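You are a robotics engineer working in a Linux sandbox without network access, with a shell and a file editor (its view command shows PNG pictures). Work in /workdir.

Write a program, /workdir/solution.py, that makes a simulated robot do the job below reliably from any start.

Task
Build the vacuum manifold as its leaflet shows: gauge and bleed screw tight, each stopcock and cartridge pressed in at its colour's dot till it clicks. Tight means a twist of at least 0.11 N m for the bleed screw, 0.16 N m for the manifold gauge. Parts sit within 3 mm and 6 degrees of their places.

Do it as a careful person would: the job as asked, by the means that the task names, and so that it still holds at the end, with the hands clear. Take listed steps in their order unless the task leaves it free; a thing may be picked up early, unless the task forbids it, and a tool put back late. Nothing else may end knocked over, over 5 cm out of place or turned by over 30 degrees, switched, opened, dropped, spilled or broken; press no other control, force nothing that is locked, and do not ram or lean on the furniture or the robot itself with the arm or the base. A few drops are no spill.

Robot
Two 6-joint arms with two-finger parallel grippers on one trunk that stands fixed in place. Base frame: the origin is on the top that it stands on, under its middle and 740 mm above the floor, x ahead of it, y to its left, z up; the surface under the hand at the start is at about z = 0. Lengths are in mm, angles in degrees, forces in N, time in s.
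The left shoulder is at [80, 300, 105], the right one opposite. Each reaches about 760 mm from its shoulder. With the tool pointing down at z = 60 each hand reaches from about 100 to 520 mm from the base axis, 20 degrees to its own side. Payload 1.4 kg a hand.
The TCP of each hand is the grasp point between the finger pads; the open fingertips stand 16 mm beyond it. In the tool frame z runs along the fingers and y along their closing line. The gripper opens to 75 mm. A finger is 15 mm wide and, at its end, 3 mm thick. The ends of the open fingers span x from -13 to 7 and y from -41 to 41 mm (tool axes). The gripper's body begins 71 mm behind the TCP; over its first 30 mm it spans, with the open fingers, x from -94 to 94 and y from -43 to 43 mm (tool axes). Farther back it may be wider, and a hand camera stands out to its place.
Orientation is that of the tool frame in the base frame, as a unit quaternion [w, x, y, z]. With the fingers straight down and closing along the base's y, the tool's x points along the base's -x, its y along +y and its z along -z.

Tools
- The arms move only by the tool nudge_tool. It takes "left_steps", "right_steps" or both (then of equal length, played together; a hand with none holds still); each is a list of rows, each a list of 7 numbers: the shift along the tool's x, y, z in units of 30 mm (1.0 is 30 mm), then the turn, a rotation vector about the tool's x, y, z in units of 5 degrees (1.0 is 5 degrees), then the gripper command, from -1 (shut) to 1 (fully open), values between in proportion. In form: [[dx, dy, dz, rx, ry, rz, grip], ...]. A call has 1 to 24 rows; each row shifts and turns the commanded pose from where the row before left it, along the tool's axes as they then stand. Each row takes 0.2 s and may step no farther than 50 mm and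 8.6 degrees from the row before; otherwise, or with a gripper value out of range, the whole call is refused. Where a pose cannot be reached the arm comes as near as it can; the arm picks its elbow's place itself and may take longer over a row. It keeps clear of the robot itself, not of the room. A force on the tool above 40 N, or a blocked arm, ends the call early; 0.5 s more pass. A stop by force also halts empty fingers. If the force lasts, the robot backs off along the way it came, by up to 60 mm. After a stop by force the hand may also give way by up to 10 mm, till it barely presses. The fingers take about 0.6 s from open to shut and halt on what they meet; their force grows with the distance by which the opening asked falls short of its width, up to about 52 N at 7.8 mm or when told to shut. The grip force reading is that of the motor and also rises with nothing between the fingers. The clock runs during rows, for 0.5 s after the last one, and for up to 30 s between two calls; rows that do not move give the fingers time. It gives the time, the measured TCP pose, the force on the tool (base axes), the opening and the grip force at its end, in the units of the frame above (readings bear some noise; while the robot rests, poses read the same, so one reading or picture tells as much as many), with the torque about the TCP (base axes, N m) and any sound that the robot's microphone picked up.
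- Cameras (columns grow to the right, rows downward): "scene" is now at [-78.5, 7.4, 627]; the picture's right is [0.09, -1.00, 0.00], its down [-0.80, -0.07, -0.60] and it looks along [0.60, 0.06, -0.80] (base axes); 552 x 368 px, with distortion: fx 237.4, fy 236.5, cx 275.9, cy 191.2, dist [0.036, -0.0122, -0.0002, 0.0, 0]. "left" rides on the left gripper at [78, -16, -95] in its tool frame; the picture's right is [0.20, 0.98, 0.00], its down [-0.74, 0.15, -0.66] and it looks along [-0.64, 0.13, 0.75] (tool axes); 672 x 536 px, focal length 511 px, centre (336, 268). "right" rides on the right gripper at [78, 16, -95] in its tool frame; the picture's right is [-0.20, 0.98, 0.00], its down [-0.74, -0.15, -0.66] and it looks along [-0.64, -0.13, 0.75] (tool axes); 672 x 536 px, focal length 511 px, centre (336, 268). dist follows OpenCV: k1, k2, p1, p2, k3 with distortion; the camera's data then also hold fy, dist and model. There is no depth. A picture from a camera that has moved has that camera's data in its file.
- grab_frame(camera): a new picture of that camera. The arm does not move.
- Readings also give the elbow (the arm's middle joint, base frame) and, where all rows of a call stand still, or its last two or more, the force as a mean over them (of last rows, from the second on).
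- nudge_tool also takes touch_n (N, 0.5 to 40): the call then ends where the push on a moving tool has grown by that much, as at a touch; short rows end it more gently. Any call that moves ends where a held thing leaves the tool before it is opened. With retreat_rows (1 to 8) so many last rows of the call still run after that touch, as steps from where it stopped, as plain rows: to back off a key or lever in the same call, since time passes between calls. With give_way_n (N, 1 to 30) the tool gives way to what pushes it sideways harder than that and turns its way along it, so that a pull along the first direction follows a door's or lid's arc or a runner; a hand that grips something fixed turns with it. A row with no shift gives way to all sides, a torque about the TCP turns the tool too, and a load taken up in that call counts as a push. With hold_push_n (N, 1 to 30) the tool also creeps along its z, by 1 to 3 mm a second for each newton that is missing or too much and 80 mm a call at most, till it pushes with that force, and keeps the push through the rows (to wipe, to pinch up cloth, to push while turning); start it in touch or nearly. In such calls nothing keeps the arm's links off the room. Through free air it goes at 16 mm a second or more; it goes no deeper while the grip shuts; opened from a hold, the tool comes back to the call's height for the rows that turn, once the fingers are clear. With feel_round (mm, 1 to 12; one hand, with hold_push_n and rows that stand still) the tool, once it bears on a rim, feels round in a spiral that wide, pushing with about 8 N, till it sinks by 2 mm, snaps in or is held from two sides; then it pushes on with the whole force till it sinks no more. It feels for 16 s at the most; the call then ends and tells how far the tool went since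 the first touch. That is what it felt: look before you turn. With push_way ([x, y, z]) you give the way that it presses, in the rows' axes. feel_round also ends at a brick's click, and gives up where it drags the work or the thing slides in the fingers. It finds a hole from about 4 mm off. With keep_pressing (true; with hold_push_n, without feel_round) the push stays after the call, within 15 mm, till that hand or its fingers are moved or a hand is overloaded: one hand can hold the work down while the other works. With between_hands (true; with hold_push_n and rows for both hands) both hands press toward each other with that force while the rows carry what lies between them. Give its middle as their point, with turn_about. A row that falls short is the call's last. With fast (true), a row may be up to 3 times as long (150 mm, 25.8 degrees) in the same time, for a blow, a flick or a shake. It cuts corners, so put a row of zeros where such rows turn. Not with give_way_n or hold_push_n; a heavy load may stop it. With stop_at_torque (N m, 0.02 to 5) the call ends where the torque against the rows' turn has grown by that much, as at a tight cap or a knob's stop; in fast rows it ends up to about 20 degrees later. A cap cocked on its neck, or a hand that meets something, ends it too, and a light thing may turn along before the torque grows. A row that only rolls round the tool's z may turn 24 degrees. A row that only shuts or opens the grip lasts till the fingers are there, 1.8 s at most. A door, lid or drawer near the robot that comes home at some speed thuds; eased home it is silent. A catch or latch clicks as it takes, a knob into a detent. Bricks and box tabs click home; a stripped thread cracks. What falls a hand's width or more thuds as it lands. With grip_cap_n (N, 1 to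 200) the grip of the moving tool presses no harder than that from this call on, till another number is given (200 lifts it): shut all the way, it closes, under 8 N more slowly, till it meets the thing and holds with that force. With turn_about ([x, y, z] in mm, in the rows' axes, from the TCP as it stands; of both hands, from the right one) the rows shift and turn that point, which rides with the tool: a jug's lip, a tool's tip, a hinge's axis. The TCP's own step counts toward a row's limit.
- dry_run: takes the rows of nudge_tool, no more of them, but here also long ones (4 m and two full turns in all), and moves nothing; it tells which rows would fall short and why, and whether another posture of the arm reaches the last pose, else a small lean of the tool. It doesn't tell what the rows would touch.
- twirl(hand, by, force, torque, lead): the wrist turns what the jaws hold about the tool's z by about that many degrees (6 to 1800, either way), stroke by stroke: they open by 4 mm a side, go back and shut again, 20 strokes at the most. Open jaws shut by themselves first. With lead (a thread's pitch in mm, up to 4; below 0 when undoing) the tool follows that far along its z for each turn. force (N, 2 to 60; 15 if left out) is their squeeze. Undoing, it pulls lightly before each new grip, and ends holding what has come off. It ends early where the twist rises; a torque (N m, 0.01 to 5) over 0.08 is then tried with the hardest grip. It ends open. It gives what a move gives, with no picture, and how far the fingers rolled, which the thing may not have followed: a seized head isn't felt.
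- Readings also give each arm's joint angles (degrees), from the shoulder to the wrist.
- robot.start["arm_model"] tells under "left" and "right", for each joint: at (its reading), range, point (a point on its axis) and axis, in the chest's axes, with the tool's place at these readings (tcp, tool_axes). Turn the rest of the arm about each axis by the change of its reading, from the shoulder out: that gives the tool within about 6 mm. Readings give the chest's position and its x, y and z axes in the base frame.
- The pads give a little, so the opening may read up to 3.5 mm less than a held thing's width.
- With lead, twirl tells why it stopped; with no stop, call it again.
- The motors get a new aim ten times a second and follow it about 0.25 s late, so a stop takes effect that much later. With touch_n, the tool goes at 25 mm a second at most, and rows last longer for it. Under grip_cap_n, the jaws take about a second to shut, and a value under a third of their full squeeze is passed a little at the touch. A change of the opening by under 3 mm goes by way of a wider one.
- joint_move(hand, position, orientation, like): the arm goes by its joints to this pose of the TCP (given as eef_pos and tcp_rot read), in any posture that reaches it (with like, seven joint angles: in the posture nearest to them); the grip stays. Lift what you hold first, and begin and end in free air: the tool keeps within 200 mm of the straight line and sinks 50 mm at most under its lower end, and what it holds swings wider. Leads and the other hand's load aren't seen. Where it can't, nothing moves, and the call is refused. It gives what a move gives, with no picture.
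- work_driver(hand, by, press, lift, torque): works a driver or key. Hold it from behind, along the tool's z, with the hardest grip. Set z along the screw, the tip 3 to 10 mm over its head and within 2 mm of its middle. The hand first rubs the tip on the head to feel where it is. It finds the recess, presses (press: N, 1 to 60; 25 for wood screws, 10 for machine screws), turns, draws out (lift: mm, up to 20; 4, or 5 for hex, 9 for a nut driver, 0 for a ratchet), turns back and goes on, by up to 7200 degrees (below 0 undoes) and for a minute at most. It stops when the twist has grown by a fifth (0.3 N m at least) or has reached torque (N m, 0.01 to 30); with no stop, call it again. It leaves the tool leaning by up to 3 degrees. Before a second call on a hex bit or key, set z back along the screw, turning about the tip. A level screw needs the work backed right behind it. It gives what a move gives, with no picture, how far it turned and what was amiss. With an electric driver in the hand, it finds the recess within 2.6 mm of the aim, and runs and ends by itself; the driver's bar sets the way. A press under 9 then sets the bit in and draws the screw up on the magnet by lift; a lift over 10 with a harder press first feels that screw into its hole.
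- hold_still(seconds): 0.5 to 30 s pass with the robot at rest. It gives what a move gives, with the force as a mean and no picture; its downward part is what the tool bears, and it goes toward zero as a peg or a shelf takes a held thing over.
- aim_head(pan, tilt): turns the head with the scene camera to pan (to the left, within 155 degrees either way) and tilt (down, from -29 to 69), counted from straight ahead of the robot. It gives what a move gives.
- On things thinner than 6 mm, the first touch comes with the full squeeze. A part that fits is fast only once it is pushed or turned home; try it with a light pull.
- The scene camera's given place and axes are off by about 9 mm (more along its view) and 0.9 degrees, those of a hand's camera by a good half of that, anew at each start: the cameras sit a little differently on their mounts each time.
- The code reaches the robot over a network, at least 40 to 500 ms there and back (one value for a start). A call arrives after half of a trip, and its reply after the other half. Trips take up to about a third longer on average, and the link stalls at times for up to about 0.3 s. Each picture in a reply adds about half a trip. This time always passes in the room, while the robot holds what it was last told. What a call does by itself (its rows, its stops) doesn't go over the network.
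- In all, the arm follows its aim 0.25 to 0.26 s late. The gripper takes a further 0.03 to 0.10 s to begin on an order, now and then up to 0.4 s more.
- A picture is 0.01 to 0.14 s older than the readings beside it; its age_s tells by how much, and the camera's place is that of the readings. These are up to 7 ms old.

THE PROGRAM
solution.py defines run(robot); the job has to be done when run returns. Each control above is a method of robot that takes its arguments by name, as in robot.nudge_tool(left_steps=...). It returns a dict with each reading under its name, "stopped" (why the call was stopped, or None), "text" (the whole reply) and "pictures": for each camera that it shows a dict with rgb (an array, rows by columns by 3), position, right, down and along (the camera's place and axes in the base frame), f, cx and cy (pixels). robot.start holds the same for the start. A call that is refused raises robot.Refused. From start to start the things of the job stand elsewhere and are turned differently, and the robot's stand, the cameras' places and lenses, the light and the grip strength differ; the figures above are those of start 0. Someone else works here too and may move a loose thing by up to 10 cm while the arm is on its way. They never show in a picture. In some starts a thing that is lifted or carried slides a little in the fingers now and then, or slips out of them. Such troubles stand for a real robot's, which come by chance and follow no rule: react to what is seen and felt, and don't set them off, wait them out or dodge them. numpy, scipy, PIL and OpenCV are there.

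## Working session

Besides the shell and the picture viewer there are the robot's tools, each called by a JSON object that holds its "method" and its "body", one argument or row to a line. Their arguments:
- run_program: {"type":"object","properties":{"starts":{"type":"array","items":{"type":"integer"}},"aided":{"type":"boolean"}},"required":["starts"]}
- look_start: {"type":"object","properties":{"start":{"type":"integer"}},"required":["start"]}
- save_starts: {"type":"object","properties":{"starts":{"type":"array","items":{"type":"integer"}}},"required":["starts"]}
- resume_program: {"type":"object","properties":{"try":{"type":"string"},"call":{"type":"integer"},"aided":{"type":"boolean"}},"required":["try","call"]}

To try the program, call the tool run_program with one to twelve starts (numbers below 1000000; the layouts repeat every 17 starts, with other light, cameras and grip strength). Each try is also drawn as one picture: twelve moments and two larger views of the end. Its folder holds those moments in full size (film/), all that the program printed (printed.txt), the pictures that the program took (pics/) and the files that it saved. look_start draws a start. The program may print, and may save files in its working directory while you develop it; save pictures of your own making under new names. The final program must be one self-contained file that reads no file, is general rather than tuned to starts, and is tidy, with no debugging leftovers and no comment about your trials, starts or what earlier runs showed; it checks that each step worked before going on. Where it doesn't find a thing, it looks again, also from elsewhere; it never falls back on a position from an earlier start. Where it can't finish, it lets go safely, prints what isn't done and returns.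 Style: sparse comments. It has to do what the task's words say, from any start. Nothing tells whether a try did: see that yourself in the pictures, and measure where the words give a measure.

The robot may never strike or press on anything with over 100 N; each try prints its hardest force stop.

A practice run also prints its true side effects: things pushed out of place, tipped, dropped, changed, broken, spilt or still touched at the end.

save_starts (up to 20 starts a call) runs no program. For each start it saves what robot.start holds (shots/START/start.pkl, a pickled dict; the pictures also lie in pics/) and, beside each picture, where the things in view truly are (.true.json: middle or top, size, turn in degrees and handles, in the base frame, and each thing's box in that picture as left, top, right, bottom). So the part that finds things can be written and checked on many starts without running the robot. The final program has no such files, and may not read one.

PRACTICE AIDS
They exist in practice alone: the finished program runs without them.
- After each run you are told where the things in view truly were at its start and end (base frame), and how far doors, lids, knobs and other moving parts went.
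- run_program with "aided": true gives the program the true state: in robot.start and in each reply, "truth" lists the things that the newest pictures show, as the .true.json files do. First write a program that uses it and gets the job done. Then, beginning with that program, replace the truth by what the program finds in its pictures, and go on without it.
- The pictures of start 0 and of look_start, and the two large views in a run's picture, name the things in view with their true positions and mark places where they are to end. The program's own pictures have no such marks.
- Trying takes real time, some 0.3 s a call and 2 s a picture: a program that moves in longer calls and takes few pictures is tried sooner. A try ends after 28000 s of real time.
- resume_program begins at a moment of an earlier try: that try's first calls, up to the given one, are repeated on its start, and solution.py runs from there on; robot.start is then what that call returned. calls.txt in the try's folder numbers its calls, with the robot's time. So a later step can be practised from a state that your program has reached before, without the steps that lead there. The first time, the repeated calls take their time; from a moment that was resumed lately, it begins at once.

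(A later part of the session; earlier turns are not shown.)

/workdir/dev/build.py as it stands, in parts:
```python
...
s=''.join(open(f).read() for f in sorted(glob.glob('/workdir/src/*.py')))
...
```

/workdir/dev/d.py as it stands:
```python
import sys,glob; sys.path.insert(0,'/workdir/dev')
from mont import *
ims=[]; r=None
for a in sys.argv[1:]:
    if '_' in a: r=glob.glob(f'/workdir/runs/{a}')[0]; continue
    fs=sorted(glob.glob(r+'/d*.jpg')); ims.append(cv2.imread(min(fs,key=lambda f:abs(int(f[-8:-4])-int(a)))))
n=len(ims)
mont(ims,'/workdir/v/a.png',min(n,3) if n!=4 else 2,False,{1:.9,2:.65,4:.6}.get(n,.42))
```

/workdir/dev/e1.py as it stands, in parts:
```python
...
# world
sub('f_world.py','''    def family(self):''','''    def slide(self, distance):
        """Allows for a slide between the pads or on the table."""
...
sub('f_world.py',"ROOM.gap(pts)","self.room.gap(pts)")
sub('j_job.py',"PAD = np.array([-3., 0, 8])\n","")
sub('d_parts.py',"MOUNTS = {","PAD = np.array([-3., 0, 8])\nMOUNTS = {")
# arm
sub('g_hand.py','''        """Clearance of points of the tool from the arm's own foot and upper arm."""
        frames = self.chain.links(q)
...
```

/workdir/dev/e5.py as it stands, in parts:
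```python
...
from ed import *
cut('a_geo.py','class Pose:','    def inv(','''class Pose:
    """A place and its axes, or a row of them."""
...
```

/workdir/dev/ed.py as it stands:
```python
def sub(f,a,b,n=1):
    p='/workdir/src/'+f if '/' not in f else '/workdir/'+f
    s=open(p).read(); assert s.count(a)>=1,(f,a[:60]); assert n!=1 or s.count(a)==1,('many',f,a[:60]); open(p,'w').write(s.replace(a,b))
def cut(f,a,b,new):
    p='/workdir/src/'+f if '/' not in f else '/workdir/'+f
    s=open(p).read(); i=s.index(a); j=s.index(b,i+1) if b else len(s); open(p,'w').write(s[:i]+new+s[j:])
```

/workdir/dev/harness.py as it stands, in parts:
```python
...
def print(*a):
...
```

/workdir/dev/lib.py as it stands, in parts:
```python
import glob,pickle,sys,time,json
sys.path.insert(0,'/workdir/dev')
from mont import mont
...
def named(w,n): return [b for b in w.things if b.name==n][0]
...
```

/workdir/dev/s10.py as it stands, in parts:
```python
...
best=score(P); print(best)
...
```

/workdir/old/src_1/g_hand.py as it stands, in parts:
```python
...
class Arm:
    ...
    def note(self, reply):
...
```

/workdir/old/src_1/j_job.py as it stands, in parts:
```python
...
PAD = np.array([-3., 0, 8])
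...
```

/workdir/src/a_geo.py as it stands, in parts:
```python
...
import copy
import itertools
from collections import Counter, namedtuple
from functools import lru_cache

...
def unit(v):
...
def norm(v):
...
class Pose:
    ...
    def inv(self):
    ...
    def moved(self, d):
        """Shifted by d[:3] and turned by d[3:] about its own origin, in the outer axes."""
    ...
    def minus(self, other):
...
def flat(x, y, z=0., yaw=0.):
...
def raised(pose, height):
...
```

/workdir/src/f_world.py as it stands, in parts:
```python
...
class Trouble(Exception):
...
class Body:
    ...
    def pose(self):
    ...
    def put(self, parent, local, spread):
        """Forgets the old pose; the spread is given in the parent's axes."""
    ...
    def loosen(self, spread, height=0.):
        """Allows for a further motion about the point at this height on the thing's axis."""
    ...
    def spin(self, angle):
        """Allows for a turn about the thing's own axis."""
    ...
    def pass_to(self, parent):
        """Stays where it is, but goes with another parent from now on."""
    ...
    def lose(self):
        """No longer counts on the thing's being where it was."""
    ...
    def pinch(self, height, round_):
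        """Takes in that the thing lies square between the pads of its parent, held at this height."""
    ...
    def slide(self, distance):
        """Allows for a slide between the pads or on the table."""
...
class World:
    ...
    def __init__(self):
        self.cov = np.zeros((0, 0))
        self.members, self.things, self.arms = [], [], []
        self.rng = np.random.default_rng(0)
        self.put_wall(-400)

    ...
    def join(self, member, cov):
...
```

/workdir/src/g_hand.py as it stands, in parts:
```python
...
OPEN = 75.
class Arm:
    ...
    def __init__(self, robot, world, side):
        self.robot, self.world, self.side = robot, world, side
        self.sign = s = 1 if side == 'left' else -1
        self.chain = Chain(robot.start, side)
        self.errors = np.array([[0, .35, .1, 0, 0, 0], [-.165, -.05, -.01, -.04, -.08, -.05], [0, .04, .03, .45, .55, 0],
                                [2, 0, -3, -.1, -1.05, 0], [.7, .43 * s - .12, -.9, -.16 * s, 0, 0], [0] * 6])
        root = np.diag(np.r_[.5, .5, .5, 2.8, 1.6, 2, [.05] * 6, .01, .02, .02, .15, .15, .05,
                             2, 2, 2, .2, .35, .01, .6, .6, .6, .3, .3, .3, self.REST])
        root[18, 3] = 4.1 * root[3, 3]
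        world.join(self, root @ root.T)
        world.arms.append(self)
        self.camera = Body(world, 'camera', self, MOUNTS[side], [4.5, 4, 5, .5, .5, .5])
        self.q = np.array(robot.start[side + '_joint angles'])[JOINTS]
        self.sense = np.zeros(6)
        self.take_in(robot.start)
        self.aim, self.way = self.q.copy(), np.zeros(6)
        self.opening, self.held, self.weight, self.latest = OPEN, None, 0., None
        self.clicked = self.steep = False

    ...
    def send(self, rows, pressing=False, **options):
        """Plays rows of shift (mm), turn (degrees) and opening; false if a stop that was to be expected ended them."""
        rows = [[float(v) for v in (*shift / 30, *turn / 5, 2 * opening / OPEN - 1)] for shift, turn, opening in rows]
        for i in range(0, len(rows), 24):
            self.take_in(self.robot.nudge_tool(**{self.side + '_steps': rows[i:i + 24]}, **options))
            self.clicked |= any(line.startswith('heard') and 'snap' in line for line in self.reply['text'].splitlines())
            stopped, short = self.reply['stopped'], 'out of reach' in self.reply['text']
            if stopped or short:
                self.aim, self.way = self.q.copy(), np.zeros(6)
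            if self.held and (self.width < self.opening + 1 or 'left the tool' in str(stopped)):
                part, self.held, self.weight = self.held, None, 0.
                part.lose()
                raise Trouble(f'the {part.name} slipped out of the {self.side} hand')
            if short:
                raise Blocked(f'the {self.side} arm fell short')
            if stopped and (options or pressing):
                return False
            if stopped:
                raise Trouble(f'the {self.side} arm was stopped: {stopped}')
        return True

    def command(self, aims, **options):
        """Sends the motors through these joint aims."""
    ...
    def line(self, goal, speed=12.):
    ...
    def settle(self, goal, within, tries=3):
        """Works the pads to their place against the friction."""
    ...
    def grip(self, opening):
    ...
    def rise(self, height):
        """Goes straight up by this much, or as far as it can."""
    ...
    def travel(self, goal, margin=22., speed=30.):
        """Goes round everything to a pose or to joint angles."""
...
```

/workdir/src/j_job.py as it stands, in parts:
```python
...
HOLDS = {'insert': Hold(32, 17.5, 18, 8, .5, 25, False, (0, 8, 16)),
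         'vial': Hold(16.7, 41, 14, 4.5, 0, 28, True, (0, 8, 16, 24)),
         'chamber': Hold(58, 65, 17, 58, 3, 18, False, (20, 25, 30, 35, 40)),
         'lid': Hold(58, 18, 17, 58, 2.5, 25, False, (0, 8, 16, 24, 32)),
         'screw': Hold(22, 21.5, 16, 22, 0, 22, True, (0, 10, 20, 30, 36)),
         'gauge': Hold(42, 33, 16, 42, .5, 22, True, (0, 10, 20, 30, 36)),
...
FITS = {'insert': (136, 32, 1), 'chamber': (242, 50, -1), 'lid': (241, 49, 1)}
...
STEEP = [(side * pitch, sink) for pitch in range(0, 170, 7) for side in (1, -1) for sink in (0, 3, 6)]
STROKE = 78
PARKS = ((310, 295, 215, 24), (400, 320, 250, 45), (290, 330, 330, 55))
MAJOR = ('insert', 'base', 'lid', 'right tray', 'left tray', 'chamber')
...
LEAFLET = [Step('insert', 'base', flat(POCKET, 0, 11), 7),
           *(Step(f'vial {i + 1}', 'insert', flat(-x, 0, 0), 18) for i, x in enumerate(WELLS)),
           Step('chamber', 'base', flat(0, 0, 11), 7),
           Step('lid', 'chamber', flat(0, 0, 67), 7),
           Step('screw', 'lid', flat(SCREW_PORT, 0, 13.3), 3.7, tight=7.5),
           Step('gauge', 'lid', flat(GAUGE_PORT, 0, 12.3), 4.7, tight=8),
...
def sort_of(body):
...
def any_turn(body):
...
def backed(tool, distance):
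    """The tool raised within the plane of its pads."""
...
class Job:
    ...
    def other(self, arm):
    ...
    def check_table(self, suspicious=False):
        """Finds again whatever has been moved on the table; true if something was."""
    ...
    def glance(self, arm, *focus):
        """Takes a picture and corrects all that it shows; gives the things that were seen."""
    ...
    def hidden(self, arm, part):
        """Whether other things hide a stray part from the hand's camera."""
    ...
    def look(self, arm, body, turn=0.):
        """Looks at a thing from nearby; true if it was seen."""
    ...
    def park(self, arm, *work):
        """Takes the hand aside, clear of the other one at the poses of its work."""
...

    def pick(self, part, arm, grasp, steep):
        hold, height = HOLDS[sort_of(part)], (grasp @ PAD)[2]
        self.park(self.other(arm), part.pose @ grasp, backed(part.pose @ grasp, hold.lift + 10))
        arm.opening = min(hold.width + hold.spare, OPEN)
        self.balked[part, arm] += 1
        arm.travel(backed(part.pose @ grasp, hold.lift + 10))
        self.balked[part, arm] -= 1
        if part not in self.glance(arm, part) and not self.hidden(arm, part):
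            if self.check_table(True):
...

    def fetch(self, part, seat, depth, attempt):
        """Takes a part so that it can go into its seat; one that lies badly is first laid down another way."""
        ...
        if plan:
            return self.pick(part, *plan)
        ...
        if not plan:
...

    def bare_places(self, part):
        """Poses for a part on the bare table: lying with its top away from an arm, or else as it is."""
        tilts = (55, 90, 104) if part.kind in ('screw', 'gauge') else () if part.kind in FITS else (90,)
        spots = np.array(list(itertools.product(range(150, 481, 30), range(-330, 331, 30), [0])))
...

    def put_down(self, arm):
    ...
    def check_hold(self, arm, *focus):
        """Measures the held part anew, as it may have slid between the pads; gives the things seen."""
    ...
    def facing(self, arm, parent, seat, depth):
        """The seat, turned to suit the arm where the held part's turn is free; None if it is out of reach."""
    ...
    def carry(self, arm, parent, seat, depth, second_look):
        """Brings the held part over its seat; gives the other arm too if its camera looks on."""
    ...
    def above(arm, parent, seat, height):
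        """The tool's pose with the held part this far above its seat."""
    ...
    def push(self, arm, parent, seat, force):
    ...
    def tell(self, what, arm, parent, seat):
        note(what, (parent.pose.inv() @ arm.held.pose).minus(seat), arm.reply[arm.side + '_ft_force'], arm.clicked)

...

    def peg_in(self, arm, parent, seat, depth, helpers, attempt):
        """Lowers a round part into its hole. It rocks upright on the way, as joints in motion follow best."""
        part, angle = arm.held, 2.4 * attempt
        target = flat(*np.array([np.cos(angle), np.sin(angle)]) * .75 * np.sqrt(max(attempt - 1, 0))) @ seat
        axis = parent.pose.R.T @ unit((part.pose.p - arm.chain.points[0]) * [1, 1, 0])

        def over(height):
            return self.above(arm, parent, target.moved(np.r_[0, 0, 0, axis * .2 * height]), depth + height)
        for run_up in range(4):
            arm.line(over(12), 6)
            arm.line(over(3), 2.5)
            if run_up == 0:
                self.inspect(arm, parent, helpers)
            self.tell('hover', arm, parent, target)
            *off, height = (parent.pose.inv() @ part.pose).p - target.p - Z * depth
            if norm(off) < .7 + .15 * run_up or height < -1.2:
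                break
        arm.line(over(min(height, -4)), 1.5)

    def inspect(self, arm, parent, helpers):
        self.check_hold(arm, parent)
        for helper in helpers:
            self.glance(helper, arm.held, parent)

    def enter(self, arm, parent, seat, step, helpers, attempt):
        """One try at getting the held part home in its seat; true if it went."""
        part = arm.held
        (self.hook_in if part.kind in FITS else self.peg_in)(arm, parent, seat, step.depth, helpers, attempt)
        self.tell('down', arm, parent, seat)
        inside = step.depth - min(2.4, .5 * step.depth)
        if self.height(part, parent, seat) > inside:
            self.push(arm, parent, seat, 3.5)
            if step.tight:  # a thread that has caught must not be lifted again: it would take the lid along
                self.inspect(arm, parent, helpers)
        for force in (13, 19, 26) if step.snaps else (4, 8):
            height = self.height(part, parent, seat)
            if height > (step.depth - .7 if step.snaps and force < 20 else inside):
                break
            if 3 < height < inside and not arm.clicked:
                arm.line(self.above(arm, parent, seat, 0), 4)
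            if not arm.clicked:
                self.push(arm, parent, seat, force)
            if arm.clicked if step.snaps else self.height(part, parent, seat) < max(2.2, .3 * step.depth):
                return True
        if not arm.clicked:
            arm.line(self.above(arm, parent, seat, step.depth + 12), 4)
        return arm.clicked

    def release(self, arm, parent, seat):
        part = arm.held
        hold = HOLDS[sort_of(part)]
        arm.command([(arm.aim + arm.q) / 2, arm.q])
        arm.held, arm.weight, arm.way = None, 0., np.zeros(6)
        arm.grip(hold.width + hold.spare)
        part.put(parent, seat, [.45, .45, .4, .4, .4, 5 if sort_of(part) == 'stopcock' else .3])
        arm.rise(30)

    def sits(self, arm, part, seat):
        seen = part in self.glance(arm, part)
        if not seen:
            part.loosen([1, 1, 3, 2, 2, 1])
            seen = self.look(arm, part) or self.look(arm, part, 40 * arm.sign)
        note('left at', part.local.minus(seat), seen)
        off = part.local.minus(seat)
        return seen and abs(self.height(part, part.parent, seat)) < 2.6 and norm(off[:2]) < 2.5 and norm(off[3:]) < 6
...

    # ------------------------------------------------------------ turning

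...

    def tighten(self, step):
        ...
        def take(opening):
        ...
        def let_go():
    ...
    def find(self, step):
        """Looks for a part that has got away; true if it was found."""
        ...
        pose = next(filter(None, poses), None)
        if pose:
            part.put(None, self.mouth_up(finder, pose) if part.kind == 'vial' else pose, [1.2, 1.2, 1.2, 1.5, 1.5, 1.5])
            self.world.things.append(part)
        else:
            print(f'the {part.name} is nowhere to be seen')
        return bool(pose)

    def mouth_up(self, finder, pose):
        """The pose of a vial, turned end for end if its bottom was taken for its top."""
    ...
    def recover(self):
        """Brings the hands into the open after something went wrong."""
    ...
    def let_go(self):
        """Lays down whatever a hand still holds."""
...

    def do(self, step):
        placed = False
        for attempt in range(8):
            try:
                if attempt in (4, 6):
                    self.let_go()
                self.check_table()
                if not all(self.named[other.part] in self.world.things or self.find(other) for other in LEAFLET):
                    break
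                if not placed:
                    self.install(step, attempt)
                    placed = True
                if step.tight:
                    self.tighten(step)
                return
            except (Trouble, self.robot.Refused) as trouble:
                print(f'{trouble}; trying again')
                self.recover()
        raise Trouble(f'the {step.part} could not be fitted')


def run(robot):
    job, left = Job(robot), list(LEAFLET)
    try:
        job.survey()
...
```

View /workdir/v/a.png

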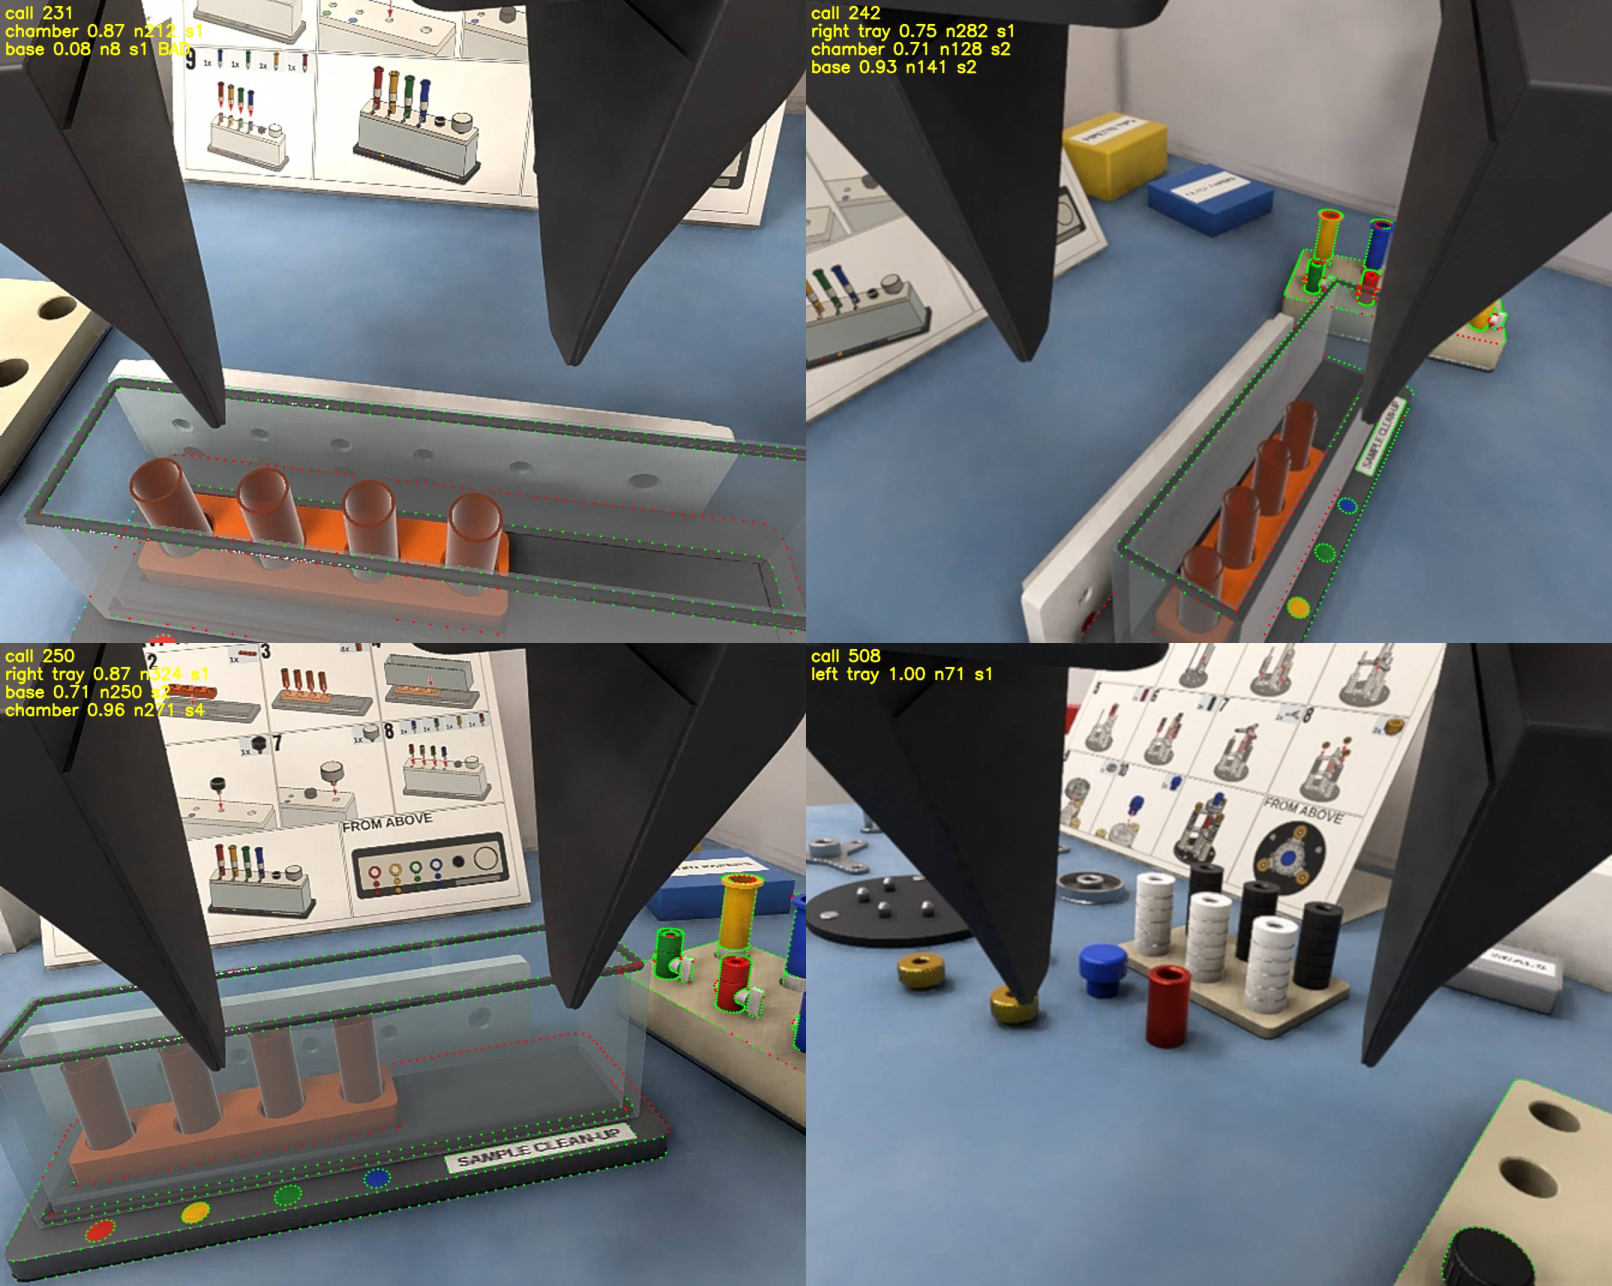

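```bash
cd /workdir; cat > /tmp/p2.py <<'E'
import sys; sys.path.insert(0,'/workdir/dev')
from ed import *
sub('a_geo.py','import itertools\n','import itertools\nimport re\n')
sub('g_hand.py',"""            self.clicked |= any(line.startswith('heard') and 'snap' in line for line in self.reply['text'].splitlines())
""","""            for sound in re.findall('snap|pop', ' '.join(re.findall('^heard.*', self.reply['text'], re.M))):
                self.world.clicked = sound == 'snap'
""")
sub('g_hand.py',"self.clicked = self.steep = False","self.steep = False")
sub('f_world.py',"""        self.rng = np.random.default_rng(0)
""","""        self.rng, self.clicked = np.random.default_rng(0), False
""")
cut('j_job.py','    def pick(self','    def fetch(self','''    def take(self, part, arm, grasp, steep):
        hold, height = HOLDS[sort_of(part)], (grasp @ PAD)[2]
        self.park(self.other(arm), part.pose @ grasp, backed(part.pose @ grasp, hold.lift + 10))
        arm.opening = min(hold.width + hold.spare, OPEN)
        self.balked[part, arm] += 1
        arm.travel(backed(part.pose @ grasp, hold.lift + 10))
        self.balked[part, arm] -= 1
        if part not in self.glance(arm, part) and not self.hidden(arm, part):
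            if self.check_table(True):
                raise Trouble(f'the way to the {part.name} has changed')
            if not self.look(arm, part):
                part.lose()
                raise Trouble(f'the {part.name} is not where it was')
            arm.travel(backed(part.pose @ grasp, hold.lift + 10))
        arm.line(backed(part.pose @ grasp, 18))
        if not {part, part.parent} & {*self.glance(arm, part)} and not self.hidden(arm, part):
            if part.parent is None and part in self.homes:
                part.lose()
            raise Trouble(f'the {part.name} cannot be made out')
        arm.settle(backed(part.pose @ grasp, 18), 3, 1)
        arm.line(part.pose @ grasp, 6)
        arm.settle(part.pose @ grasp, 1.3)
        note('before grip', (arm.pose.inv() @ part.pose).inv().minus(grasp))
        arm.grip(hold.width - hold.squeeze)
        if not max(arm.opening + 1, hold.width - 4) < arm.width < hold.width + 5:
            arm.grip(hold.width + hold.spare)
            part.lose()
            raise Trouble(f'the fingers missed the {part.name}')
        self.homes[part] = part.pose
        part.pass_to(arm)
        part.loosen(np.multiply([.4, 1.5, .3, 2, 1, .01 if hold.round else 2], 1 + 2 * steep), height)
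        part.pinch(height, hold.round)
        part.spin(15 * (steep and sort_of(part) == 'stopcock'))
        arm.held, arm.weight, arm.steep = part, hold.weight, steep

    def pick(self, part, arm, grasp, steep):
        self.take(part, arm, grasp, steep)
        arm.line(backed(arm.pose, HOLDS[sort_of(part)].lift), 8)
        self.check_hold(arm)
        if steep:
            arm.rise(50)
        note('in hand', part.local.inv().minus(grasp), arm.width)

''')
cut('j_job.py','    def peg_in(self','    def inspect(self','''    def peg_in(self, arm, parent, seat, depth, helpers, attempt):
        """Lowers a round part into its hole. It rocks upright on the way, as joints in motion follow best."""
        part, angle = arm.held, 2.4 * attempt
        target = flat(*np.array([np.cos(angle), np.sin(angle)]) * .75 * np.sqrt(max(attempt - 1, 0))) @ seat
        axis = parent.pose.R.T @ unit((part.pose.p - arm.chain.points[0]) * [1, 1, 0])
        # A thread that has caught must not be lifted for another run-up: it would take the lid along.
        hover, within = (5.5, 1.3) if part.kind in THREADED else (3, .7)

        def over(height):
            return self.above(arm, parent, target.moved(np.r_[0, 0, 0, axis * .2 * height]), depth + height)
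        for run_up in range(4):
            arm.line(over(hover + 9), 6)
            arm.line(over(hover), 2.5)
            if run_up == 0:
                self.inspect(arm, parent, helpers)
            self.tell('hover', arm, parent, target)
            *off, height = (parent.pose.inv() @ part.pose).p - target.p - Z * depth
            if norm(off) < within + .15 * run_up or height < .7 * hover - 3.3:
                break
        arm.line(over(min(height, -4)), 1.5)

''')
cut('j_job.py','    def enter(self','    # ------------------------------------------------------------ turning','''    def enter(self, arm, parent, seat, step, helpers, attempt):
        """One try at getting the held part home in its seat; true if it went."""
        part, world = arm.held, self.world
        (self.hook_in if part.kind in FITS else self.peg_in)(arm, parent, seat, step.depth, helpers, attempt)
        self.tell('down', arm, parent, seat)
        inside = step.depth - (.5 if step.tight else 2.4)
        home = inside if step.tight else max(2.2, .3 * step.depth)
        if self.height(part, parent, seat) > inside:
            self.push(arm, parent, seat, 3.5)
        for force in (13, 19, 26) if step.snaps else (4, 8):
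            height = self.height(part, parent, seat)
            if height > (step.depth - .7 if step.snaps and force < 20 else inside) and not world.clicked:
                break
            if 3 < height < inside and not world.clicked:
                arm.line(self.above(arm, parent, seat, 0), 4)
            self.push(arm, parent, seat, force)
            if world.clicked if step.snaps else self.height(part, parent, seat) < home:
                return True
        arm.line(self.above(arm, parent, seat, step.depth + 12), 4)
        return False

    def release(self, arm, parent, seat, play=.4):
        part = arm.held
        hold = HOLDS[sort_of(part)]
        arm.command([(arm.aim + arm.q) / 2, arm.q])
        arm.held, arm.weight, arm.way = None, 0., np.zeros(6)
        part.put(parent, seat, [.45, .45, play, .4, .4, 5 if sort_of(part) == 'stopcock' else .3])
        arm.grip(hold.width + hold.spare)
        arm.rise(30)

    def sits(self, arm, part, seat):
        seen = part in self.glance(arm, part)
        if not seen:
            part.loosen([1, 1, 3, 2, 2, 1])
            seen = self.look(arm, part) or self.look(arm, part, 40 * arm.sign)
        note('left at', part.local.minus(seat), seen)
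        off = part.local.minus(seat)
        return seen and abs(self.height(part, part.parent, seat)) < 2.6 and norm(off[:2]) < 2.5 and norm(off[3:]) < 6

    def install(self, step, attempt):
        """Brings a part into its seat; true if that is all that it needs."""
        part, parent = self.named[step.part], self.named[step.parent]
        if part.parent in self.world.arms:
            part.slide(1.5)
        else:
            self.fetch(part, parent.pose @ step.seat, step.depth, attempt)
        arm = part.parent
        # Stood loosely in its port, a stopcock that had fallen over can be taken anew with its handle the right way.
        loosely = arm.steep and sort_of(part) == 'stopcock'
        if loosely:
            step = step._replace(seat=raised(step.seat, 13), depth=8, snaps=False)
        seat = self.facing(arm, parent, step.seat, step.depth)
        if not seat and arm.steep:
            self.put_down(arm)
            raise Trouble(f'the {part.name} has to be taken another way')
        seat = seat or step.seat
        helpers = self.carry(arm, parent, seat, step.depth, attempt > 0 or part.kind in MAJOR)
        self.world.clicked = False
        try:
            if not any(self.enter(arm, parent, seat, step, helpers, i) for i in range(7)):
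                raise Trouble(f'the {part.name} does not go in')
        except Trouble:
            if not (arm.held and self.world.clicked):  # what has clicked in must not be lifted again
                raise
        self.release(arm, parent, seat, 2 if step.snaps else .4)
        seated = not loosely and self.sits(arm, part, seat)
        if loosely or not (seated or self.world.clicked):
            part.lose()
            raise Trouble(f'the {part.name} does not sit in its place yet')
        return seated and self.world.clicked if step.snaps else not step.tight

    def secure(self, step, attempt):
        """Presses once more on a part that has come loose after its click, or stands too high."""
        part, parent = self.named[step.part], self.named[step.parent]
        seat = step.seat @ flat(0, 0, 0, part.local.yaw * any_turn(part))
        plan = self.plan(part, [parent.pose @ seat], 0, attempt)
        if not plan:
            raise Trouble(f'no grasp for the {part.name}')
        arm = plan[0]
        self.take(part, *plan)
        try:
            if not self.world.clicked:
                arm.line(self.above(arm, parent, seat, 0), 2)
            self.push(arm, parent, seat, min(13 + 3 * attempt, 26))
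        finally:
            if arm.held:
                self.release(arm, parent, seat)
        if not self.world.clicked:
            raise Trouble(f'the {part.name} has not clicked in')

''')
sub('j_job.py',"STROKE = 78","THREADED = ('screw', 'gauge')\nSTROKE = 78")
sub('j_job.py',"if part.kind in ('screw', 'gauge') else","if part.kind in THREADED else")
sub('j_job.py','''        if pose:
            part.put(None, self.mouth_up(finder, pose) if part.kind == 'vial' else pose, [1.2, 1.2, 1.2, 1.5, 1.5, 1.5])
''','''        if pose:
            part.put(None, self.mouth_up(finder, pose) if part.kind == 'vial' else pose, [1.2, 1.2, 1.2, 1.5, 1.5, 1.5])
            off = pose.p - seat.p
            if (step.tight or step.snaps and self.world.clicked) and norm(off[:2]) < 3 and off[2] < 3 and pose.tilt < 8:
                part.pass_to(self.named[step.parent])
''')
cut('j_job.py','    def do(self','\n\ndef run(','''    def do(self, step):
        part, parent = self.named[step.part], self.named[step.parent]
        self.world.clicked = False
        for attempt in range(8):
            try:
                if attempt in (4, 6):
                    self.let_go()
                self.check_table()
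                if not all(self.named[other.part] in self.world.things or self.find(other) for other in LEAFLET):
                    break
                if part.parent is not parent and self.install(step, attempt):
                    return
                return self.tighten(step) if step.tight else self.secure(step, attempt) if step.snaps else None
            except (Trouble, self.robot.Refused) as trouble:
                print(f'{trouble}; trying again')
                self.recover()
        raise Trouble(f'the {step.part} could not be fitted')
''')
E
python /tmp/p2.py; sed -i 's/arm\.clicked/self.world.clicked/' src/j_job.py; grep -n "clicked" src/*.py dev/xe.py | wc -l; grep -n "\.clicked" dev/xe.py; sed -n "/== gauge/,/== red stop/p" runs/024_start110/notes.txt | cut -c1-190 | head -8
```

```text
15
== gauge call 577 3265s cpu 358
  [578] plan left cost 25 [-0.  -6.6 38.4] [ 0.   0.5 -0.9] False
  [583] pic 583 gauge 0.15 n15 s12 BAD
  [589] pic 589 gauge 0.11 n12 s1 BAD
  [589] the gauge is not where it was; trying again
  [603] route 101 0.9
  [607] pic 607 chamber 0.51 n37 s72 BAD
  [607] examined 0.97 1.00 [212.1 169.1  40.5] 46.4 True
```

```bash
cd /workdir; cat dev/lib.py; cat dev/dry.py; cat dev/xe.py; cat src/c_shapes.py | sed -n 1,153p
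```

```text
import glob,pickle,sys,time,json
sys.path.insert(0,'/workdir/dev')
from mont import mont
for _f in sorted(glob.glob('/workdir/src/*.py')): exec(compile(open(_f).read(),_f,'exec'))
np.set_printoptions(precision=2,suppress=True,linewidth=200)
def loadw(run,n):
    r=glob.glob(f'/workdir/runs/{run}*')[0]
    class U(pickle.Unpickler):
        def persistent_load(s,i): return None
        def find_class(s,m,k): return globals()[k] if k in globals() and not m.startswith(('numpy','builtins')) else super().find_class(m,k)
    w,d=U(open(f'{r}/w{int(n):04d}.pkl','rb')).load()
    pic=Picture.__new__(Picture); pic.__dict__.update(d); pic.rgb=cv2.imdecode(d['rgb'],1).astype(np.float32)
    return w,pic
def named(w,n): return [b for b in w.things if b.name==n][0]
def side_view(pic,pose,half=22,z0=-6,z1=50,k=9):
    """rectify onto the plane through the axis facing the camera"""
    e=unit((pose.inv()@pic.pose.p)*[1,1,0]); t=np.cross(Z,e)
    xs,zs=np.meshgrid(np.arange(-half,half,1/k),np.arange(z1,z0,-1/k))
    a=lookup(pic.rgb,pic.project(pose@(xs[...,None]*t+zs[...,None]*Z)))
    a=(255*(a/255)**.7).astype(np.uint8)[:,:,::-1].copy()
    for z in range(-5,z1,5):
        y=int((z1-z)*k); cv2.line(a,(0,y),(14,y),(0,255,0),1); cv2.putText(a,str(z),(16,y+4),0,.4,(0,255,255))
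    for x in range(-20,21,5): cv2.line(a,(int((x+half)*k),a.shape[0]-10),(int((x+half)*k),a.shape[0]),(0,255,0),1)
    return a
def note(*a): print('   ',*a)
def loadck(run,name):
    r=glob.glob(f'/workdir/runs/{run}*')[0]
    class U(pickle.Unpickler):
        def persistent_load(s,i): return None
        def find_class(s,m,k): return globals()[k] if k in globals() and not m.startswith(('numpy','builtins')) else super().find_class(m,k)
    return U(open(f'{r}/ck_{name}.pkl','rb')).load()[0]
import sys,traceback; sys.path.insert(0,'/workdir/dev')
from s6 import *
import lib
out=[]
lib.note=lambda *a: (out.append(a), print("     ",*a) if a[0]=="route" and os.environ.get("V") else 0)
import os
def send(s,rows,**k):
    s.moved_to(np.clip(s.aim-s.way*LAG-s.carrying(s.aim),*s.chain.range.T)); s.clicked|=bool(s.held and sort_of(s.held) in('stopcock','cartridge') and s.held.pose.p[2]<(65 if 'stopc' in s.held.kind else 113.5) and len(rows)==5)
    w=s.job.wanted if s.opening<s.job.wanted else s.opening
    s.reply={**s.reply,s.side+'_wrist_torque':np.array([0,0,.4])}
    s.width=w; s.job.calls+=1+len(rows)//25
    return not k
Arm.send=send; Arm.restate=lambda s:None; Arm.picture=lambda s:None
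Arm.twist=lambda s,t:0
_carry=Job.carry
if os.environ.get('W'): Job.carry=lambda s,a,b,c,d,e:_carry(s,a,b,c,d,True)
_pick=Job.pick
def pick(s,part,arm,grasp,steep):
    s.wanted=HOLDS[sort_of(part)].width; s.line.append('%s:%s%d'%(''.join(w[:2] if len(part.name.split())==1 else w[0] for w in part.name.split()),arm.side[0]+'!'*steep+'f'*bool(grasp.R[2,0]>.01),np.arccos(-grasp.R[2,2])/DEG+.5)); _pick(s,part,arm,grasp,steep)
Job.pick=pick
Job.glance=lambda s,arm,*f:list(s.world.things)
Job.check_table=lambda s,*a:None
_watch=Job.watch
def watch(s,*a):
    r=_watch(s,*a)
    if not r: s.line.append('NOWATCH')
    return r
Job.watch=watch
WALLS=[-464,-474,-418,-432,-486,-456,-442,-478,-474,-502,-448,-448,-470,-422,-488,-422,-438]
def placed(s,seed=0):
    st=pickle.load(open(f'shots/{s}/start.pkl','rb')); job=Job(Fake(st)); job.line=[]; job.wanted=0; job.calls=0
    P=truth_poses(json.load(open(f'shots/{s}/pics/000_scene.true.json'))['things'])
    for k in MAJOR: job.stock(k).local=P[k]
    job.world.put_wall(WALLS[s]+3); rng=np.random.default_rng(seed+s)
    for arm in job.world.arms:
        arm.job=job; arm.correct(rng.multivariate_normal(np.zeros(36),job.world.cov[arm.slot,arm.slot]))
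    job.world.cov*=1e-4
    return job
if __name__=='__main__':
  for s in eval(sys.argv[1]):
    job=placed(s,int(sys.argv[2]) if sys.argv[2:] else 0); t=time.time(); lib.print=lambda *a: job.line.append('<<%s>>'%a[0])
    try:
        for arm in job.world.arms: job.park(arm)
        for step in LEAFLET: job.do(step)
        for arm in job.world.arms: job.park(arm)
    except Trouble as e: job.line.append('ENDED %s'%e)
    except Exception: traceback.print_exc()
    print(s,'%.0fs'%(time.time()-t),job.calls,' '.join(job.line),flush=True)
_travel=Arm.travel; DUE={}
def travel_(s,goal,*a,**k):
    if s.held and s.held.name in DUE:
        u=DUE.pop(s.held.name); q=s.reach(goal,None); path=s.paced(s.route(q,22),30); n=min(len(path),max(1,int(len(path)*u)))
        s.follow(path[:n]); at=s.held.pose.p
        s.take_in(s.robot.nudge_tool(**{s.side+'_steps':[[0,0,0,0,0,0,min(1,2*(s.width+8)/75-1)]]*3}))
        print('INDUCED',s.held.name,at.round(),'%d/%d'%(n,len(path)))
        s.command([s.aim]*4)
    return _travel(s,goal,*a,**k)
Arm.travel=travel_
T={'vial':'amber vial','screw':'bleed screw','gauge':'manifold gauge','insert':'vial insert','lid':'manifold lid','chamber':'manifold chamber'}
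_find=Job.find
def find_(s,step):
    r=_find(s,step); p=s.named[step.part]; c=p.pose@(Z*p.shape.skin[:,2].max()/2)
    ts=[t for t in s.robot.grab_frame(camera='scene').get('truth') or [] if t['name']==T.get(sort_of(p),p.name)]
    t=min(ts,key=lambda t:norm(t['centre']-c),default=None)
    print('FOUND' if r else 'NOTFOUND',c.round(),'%.0f'%p.pose.tilt,'true',t and (t['centre'],t['tilt'])); return r
Job.find=find_
def run(robot):
    rob=DBG['rob']=Rob(robot)
    rng=np.random.default_rng(int(abs(robot.start['left_eef_pos'][0])*1000+abs(robot.start['right_eef_pos'][2])*10))
    c=rng.choice(list(COLOURS)); names=PLAN(c)
    for n,p in names:
        if rng.random()<p: DUE[n]=rng.uniform(.05,1.15)
    if not TIGHTEN: Job.tighten=lambda *a:0
    job=Job(rob); job.survey()
    for step in LEAFLET:
        if step.part not in dict(names): continue
        checkpoint(job,step.part)
        try: job.do(step)
        except Exception as e:
            note(traceback.format_exc()[-900:]); print('FAILED',repr(e))
            with contextlib.suppress(Exception): job.let_go()
            job.recover()
            if step.part in FITS or 'stopcock' in step.part: break
    job.recover(); flush(); pickle.dump((rob.log,AIMS,FITLOG),open('log.pkl','wb'))
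TIGHTEN=0
PLAN=lambda c:[('insert',.15),('vial 1',.3),('chamber',.4),('lid',.4),('screw',.5),('gauge',.4),(c+' stopcock',.85),(c+' cartridge',.5)]


# ---------------------------------------------------------------- shapes

def outline(x, y, lx, ly, r, step):
    """Points and outward normals round a rounded rectangle or a circle."""
    pts, out = [], []
    for k in range(4):
        n, t = rot([0, 0, 90 * k]).T[:2]
        a, b = (lx / 2, ly / 2) if k % 2 == 0 else (ly / 2, lx / 2)
        count = int(round(2 * (b - r) / step))
        for s in (np.arange(count) + .5) / max(count, 1):
            pts.append(n * a + t * (b - r) * (2 * s - 1))
            out.append(n)
        count = max(int(round(1.57 * r / step)), 4 if a == b == r else 2) if r else 0
        for s in (np.arange(count) + .5) / max(count, 1) * np.pi / 2:
            out.append(n * np.cos(s) + t * np.sin(s))
            pts.append(n * (a - r) + t * (b - r) + out[-1] * r)
    return np.array(pts) + [x, y, 0], np.array(out)


class Solid:
    """A convex body between planes, cut to a radius round the z axis if one is given.

    Without a colour it hides nothing; a pane (given by its normal) hides only at a glancing angle.
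    """

    def __init__(self, normals, offsets, colour, radius=None, pane=None):
        self.normals, self.offsets = np.array(normals, float), np.array(offsets, float)
        self.colour, self.radius, self.pane = colour, radius, pane

    def distance(self, pts):
        d = pts @ self.normals.T - self.offsets
        if self.radius:
            d = np.column_stack([d, np.hypot(pts[:, 0], pts[:, 1]) - self.radius])
        return np.minimum(d.max(1), 0) + np.linalg.norm(np.maximum(d, 0), axis=1)

    def hit(self, origin, rays):
        slope = rays @ self.normals.T
        slope[np.abs(slope) < 1e-9] = 1e-9
        t = (self.offsets - self.normals @ origin) / slope
        enter = np.where(slope < 0, t, -np.inf).max(1)
        leave = np.where(slope > 0, t, np.inf).min(1)
        if self.pane is not None:
            leave[(np.abs(rays @ self.pane) > .33) | (leave - enter < 12)] = -np.inf
        if self.radius:
            a = np.maximum((rays[:, :2] ** 2).sum(1), 1e-12)
            b = rays[:, :2] @ origin[:2]
            square = b * b - a * (origin[:2] @ origin[:2] - self.radius ** 2)
            root = np.sqrt(np.maximum(square, 0))
            enter = np.maximum(enter, (-b - root) / a)
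            leave = np.where(square > 0, np.minimum(leave, (-b + root) / a), -np.inf)
        return np.where((enter < leave) & (enter > 0), enter, np.inf)


class Shape:
    """The edges of a thing with the colours on their two sides, its solids and points on its skin.

    An edge point has the normals a and b of the faces that meet there. A rim shows as an outline or
    a crease, a mark is painted on the face a, and a limb is the moving outline of a round side.
    The thing counts as seen where a picture shows the share need of its edges.
    """
    RIM, MARK, LIMB, WIRE = range(4)

    def __init__(self, need=.6):
        self.need = need
        self.edges = {}
        self.solids = []
        self.skin = np.zeros((0, 3))

    def add(self, kind, pts, a, b, inner, outer=None, weight=1., owner=-1, radius=0., crease=0., thick=40.):
        n = len(pts)
        new = dict(kind=kind, weight=weight, owner=owner, radius=radius, crease=crease, thick=thick)
        new = {k: np.full(n, v) for k, v in new.items()}
        for k, v in dict(p=pts, a=a, b=b, inner=inner, outer=(-1, -1, -1) if outer is None else outer).items():
            new[k] = np.broadcast_to(np.asarray(v, float), (n, 3))
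        for k, v in new.items():
            self.edges[k] = np.concatenate([self.edges[k], v]) if k in self.edges else v

    def solid(self, solid, skin=()):
        self.solids.append(solid)
        self.skin = np.vstack([self.skin, *skin])
        return len(self.solids) - 1

    def gap(self, pts):
        return np.min([solid.distance(pts) for solid in self.solids], axis=0)

    def box(self, x, y, lx, ly, z0, z1, colour, step=12., pane=None):
        offsets = [x + lx / 2, y + ly / 2, z1, lx / 2 - x, ly / 2 - y, -z0]
        ring = outline(x, y, lx, ly, 1, step)[0]
        solid = Solid(np.vstack([np.eye(3), -np.eye(3)]), offsets, colour, pane=pane)
        return self.solid(solid, [ring + Z * z0, ring + Z * z1])

    def hull(self, corners, colour):
        hull = ConvexHull(corners)
        planes = np.unique(hull.equations.round(4), axis=0)
        pairs = {tuple(sorted(pair)) for s in hull.simplices for pair in (s[:2], s[1:], s[::2])}
        skin = [np.linspace(corners[i], corners[j], 2 + int(norm(corners[i] - corners[j]) / 14)) for i, j in pairs]
        return self.solid(Solid(planes[:, :3], -planes[:, 3], colour), [np.unique(np.vstack(skin).round(2), axis=0)])

    def slab(self, lx, ly, r, z0, z1, colour, top=1., foot=.5, crease=.5, step=4.):
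        own = self.box(0, 0, lx, ly, z0, z1, colour)
        pts, out = outline(0, 0, lx, ly, r, step)
        self.add(self.RIM, pts + Z * z1, Z, out, colour, weight=top, owner=own, crease=crease)
        self.add(self.RIM, pts + Z * z0, -Z, out, colour, weight=foot, owner=own)

    def block(self, centre, size, colour, step=2.):
        half = np.diag(size) / 2
        own = self.box(*centre[:2], *size[:2], centre[2] - size[2] / 2, centre[2] + size[2] / 2, colour, 3)
        for k, i, j in itertools.product(range(3), (1, -1), (1, -1)):
            a, b, count = i * half[k - 1], j * half[k - 2], int(size[k] / step)
            pts = centre + a + b + np.outer(np.linspace(-1, 1, count + 2)[1:-1], half[k])
            self.add(self.RIM, pts, unit(a), unit(b), colour, owner=own, thick=min(size))

    def drum(self, r, z0, z1, colour, top=1., foot=1., limb=1., step=2., thick=None):
        ring = outline(0, 0, 2 * r, 2 * r, r, 10)[0][::2]
        own = self.solid(Solid([Z, -Z], [z1, -z0], colour, r), [ring + Z * z0, ring + Z * z1])
        common = dict(owner=own, thick=thick or 2 * r)
        pts, out = outline(0, 0, 2 * r, 2 * r, r, step)
        self.add(self.RIM, pts + Z * z1, Z, out, colour, weight=top, **common)
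        self.add(self.RIM, pts + Z * z0, -Z, out, colour, weight=foot, **common)
        count = max(1, int((z1 - z0) / step))
        axis = Z * (z0 + (z1 - z0) * (np.arange(count)[:, None] + .5) / count)
        for side in (1, -1):
            self.add(self.LIMB, axis, Z * side, Z, colour, weight=limb, radius=r, **common)

    def boss(self, r, end, z, wall, colour, wall_colour):
        """A drum along y that stands out of a round wall as far as its end."""
        way, out = Y * np.sign(end), outline(0, 0, 2 * r, 2 * r, r, 1.5)[1][:, [0, 2, 1]]
        rim, joint = (out * r + Z * z + way * y for y in (abs(end), np.sqrt(wall ** 2 - (out[:, :1] * r) ** 2)))
        own = self.solid(Solid([way, -way, *out], [abs(end), -r, *(r + z * out[:, 2])], colour), [rim[::3]])
        self.add(self.RIM, rim, way, out, colour, owner=own)
        self.add(self.MARK, joint, unit(joint * [1, 1, 0]), out, np.multiply(colour, .7), wall_colour)
        for side in (1, -1):
            axis = Z * z + way * np.arange(abs(end) - 1, r, -1.5)[:, None]
            self.add(self.LIMB, axis, Y * side, Z, colour, owner=own, radius=r)

    def mark(self, x, y, lx, ly, r, z, inner, outer, weight=1., step=2.5, owner=-1):
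        pts, out = outline(x, y, lx, ly, r, step)
        self.add(self.MARK, pts + Z * z, Z, out, inner, outer, weight, owner, thick=min(lx, ly))

    def disc(self, x, y, r, z, inner, outer, weight=1., owner=-1):
        self.mark(x, y, 2 * r, 2 * r, r, z, inner, outer, weight, owner=owner)

    def band(self, r, z, below, above, weight=1.):
        pts, out = outline(0, 0, 2 * r, 2 * r, r, 2.)
        self.add(self.MARK, pts + Z * z, out, Z, below, above, weight)

    def wire(self, start, end, outward, inner, outer, count, weight=1.):
        along = unit(end - start)
        b = unit(outward - along * (along @ outward))
        pts = start + (end - start) * np.linspace(.12, .88, count)[:, None]
        self.add(self.WIRE, pts, np.cross(along, b), b, inner, outer, weight)
```

```bash
cd /workdir; python - <<'E'
import sys; sys.path.insert(0,'/workdir/dev')
from ed import *
sub('dev/dry.py',"s.clicked|=bool(","s.world.clicked|=bool(")
sub('dev/dry.py',"    w=s.job.wanted if","    if len(rows)==2 and s.held and np.random.rand()<.3: s.world.clicked=False\n    w=s.job.wanted if")
sub('dev/dry.py',"_pick=Job.pick","_pick=Job.take"); sub('dev/dry.py',"Job.pick=pick","Job.take=pick")
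E
(OMP_NUM_THREADS=1 timeout 400 python dev/dry.py "[3]" > /tmp/d1.txt 2>&1 &) ; python dev/build.py; OMP_NUM_THREADS=1 python dev/smoke.py 4; sleep 20; cat /tmp/d1.txt; ls runs/023_start83/w*.pkl runs/023_start80/w*.pkl 2>/dev/null | wc -l
```

```text
3 47s 363 in:l0 v1:l8 v2:l8 v3:l0 v4:l0 ch:r30 li:r0 sc:l20 ga:l30 rs:r28 rs:l10 <<the red stopcock has not clicked in; trying again>> rs:l10 ys:r20 ys:l20 gs:r10 bs:r10 bs:r10 rc:r28 rc:l20 <<the red cartridge has not clicked in; trying again>> rc:l20 yc:r20 yc:r20 gc:r20 gc:r20 <<the green cartridge has not clicked in; trying again>> gc:r20 bc:r20
27
smoke ok
```

```bash
cd /workdir; cp -r src old/src_9; ls runs/023_start83/w*.pkl runs/023_start80/w*.pkl | sed 's/.*start//' | tr '\n' ' '; echo; ls runs/023_start83/d*.jpg | sed 's/.*\/d0//;s/.jpg//' | tr '\n' ' '; echo; ls runs/024_start106/w*.pkl | sed 's/.*\/w0//;s/.pkl//' | tr '\n' ' '; ls runs/023_start83/ | grep ck_; python dev/d.py 023_start83 198 202
```

```text
80/w0002.pkl 80/w0003.pkl 80/w0008.pkl 80/w0011.pkl 80/w0014.pkl 80/w0017.pkl 80/w0020.pkl 80/w0061.pkl 80/w0064.pkl 80/w0071.pkl 80/w0077.pkl 80/w0079.pkl 80/w0083.pkl 80/w0086.pkl 80/w0089.pkl 80/w0096.pkl 80/w0100.pkl 80/w0102.pkl 80/w0107.pkl 83/w0002.pkl 83/w0003.pkl 83/w0008.pkl 83/w0011.pkl 83/w0014.pkl 83/w0017.pkl 83/w0165.pkl 83/w0168.pkl 
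002 003 008 011 014 017 022 025 028 031 034 039 040 045 047 051 056 058 065 066 071 073 077 080 083 094 095 100 102 110 119 123 125 130 136 142 145 151 153 159 162 165 167 168 174 175 180 182 189 193 199 202 206 212 218 221 224 228 235 240 243 246 249 252 260 265 268 295 313 316 319 322 325 330 333 338 342 351 359 364 367 396 399 402 422 425 428 433 438 441 446 449 452 463 468 471 500 
002 003 008 011 014 017 020 025 028 031 034 037 042 043 046 048 052 055 058 060 061 068 069 074 076 080 083 086 099 100 103 105 109 112 115 124 125 128 130 135 138 141 150 151 154 156 163 166 169 176 177 182 184 190 193 196 198 199 206 207 212 214 221 225 231 234 237 242 247 250 254 263 268 273 276 282 285 290 293 301 305 318 323 328 331 334 338 341 349 354 359 362 365 368 371 374 377 386 389 392 399 403 420 425 428 433 438 441 446 456 461 466 471 474 481 484 489 492 495 504 508 
```

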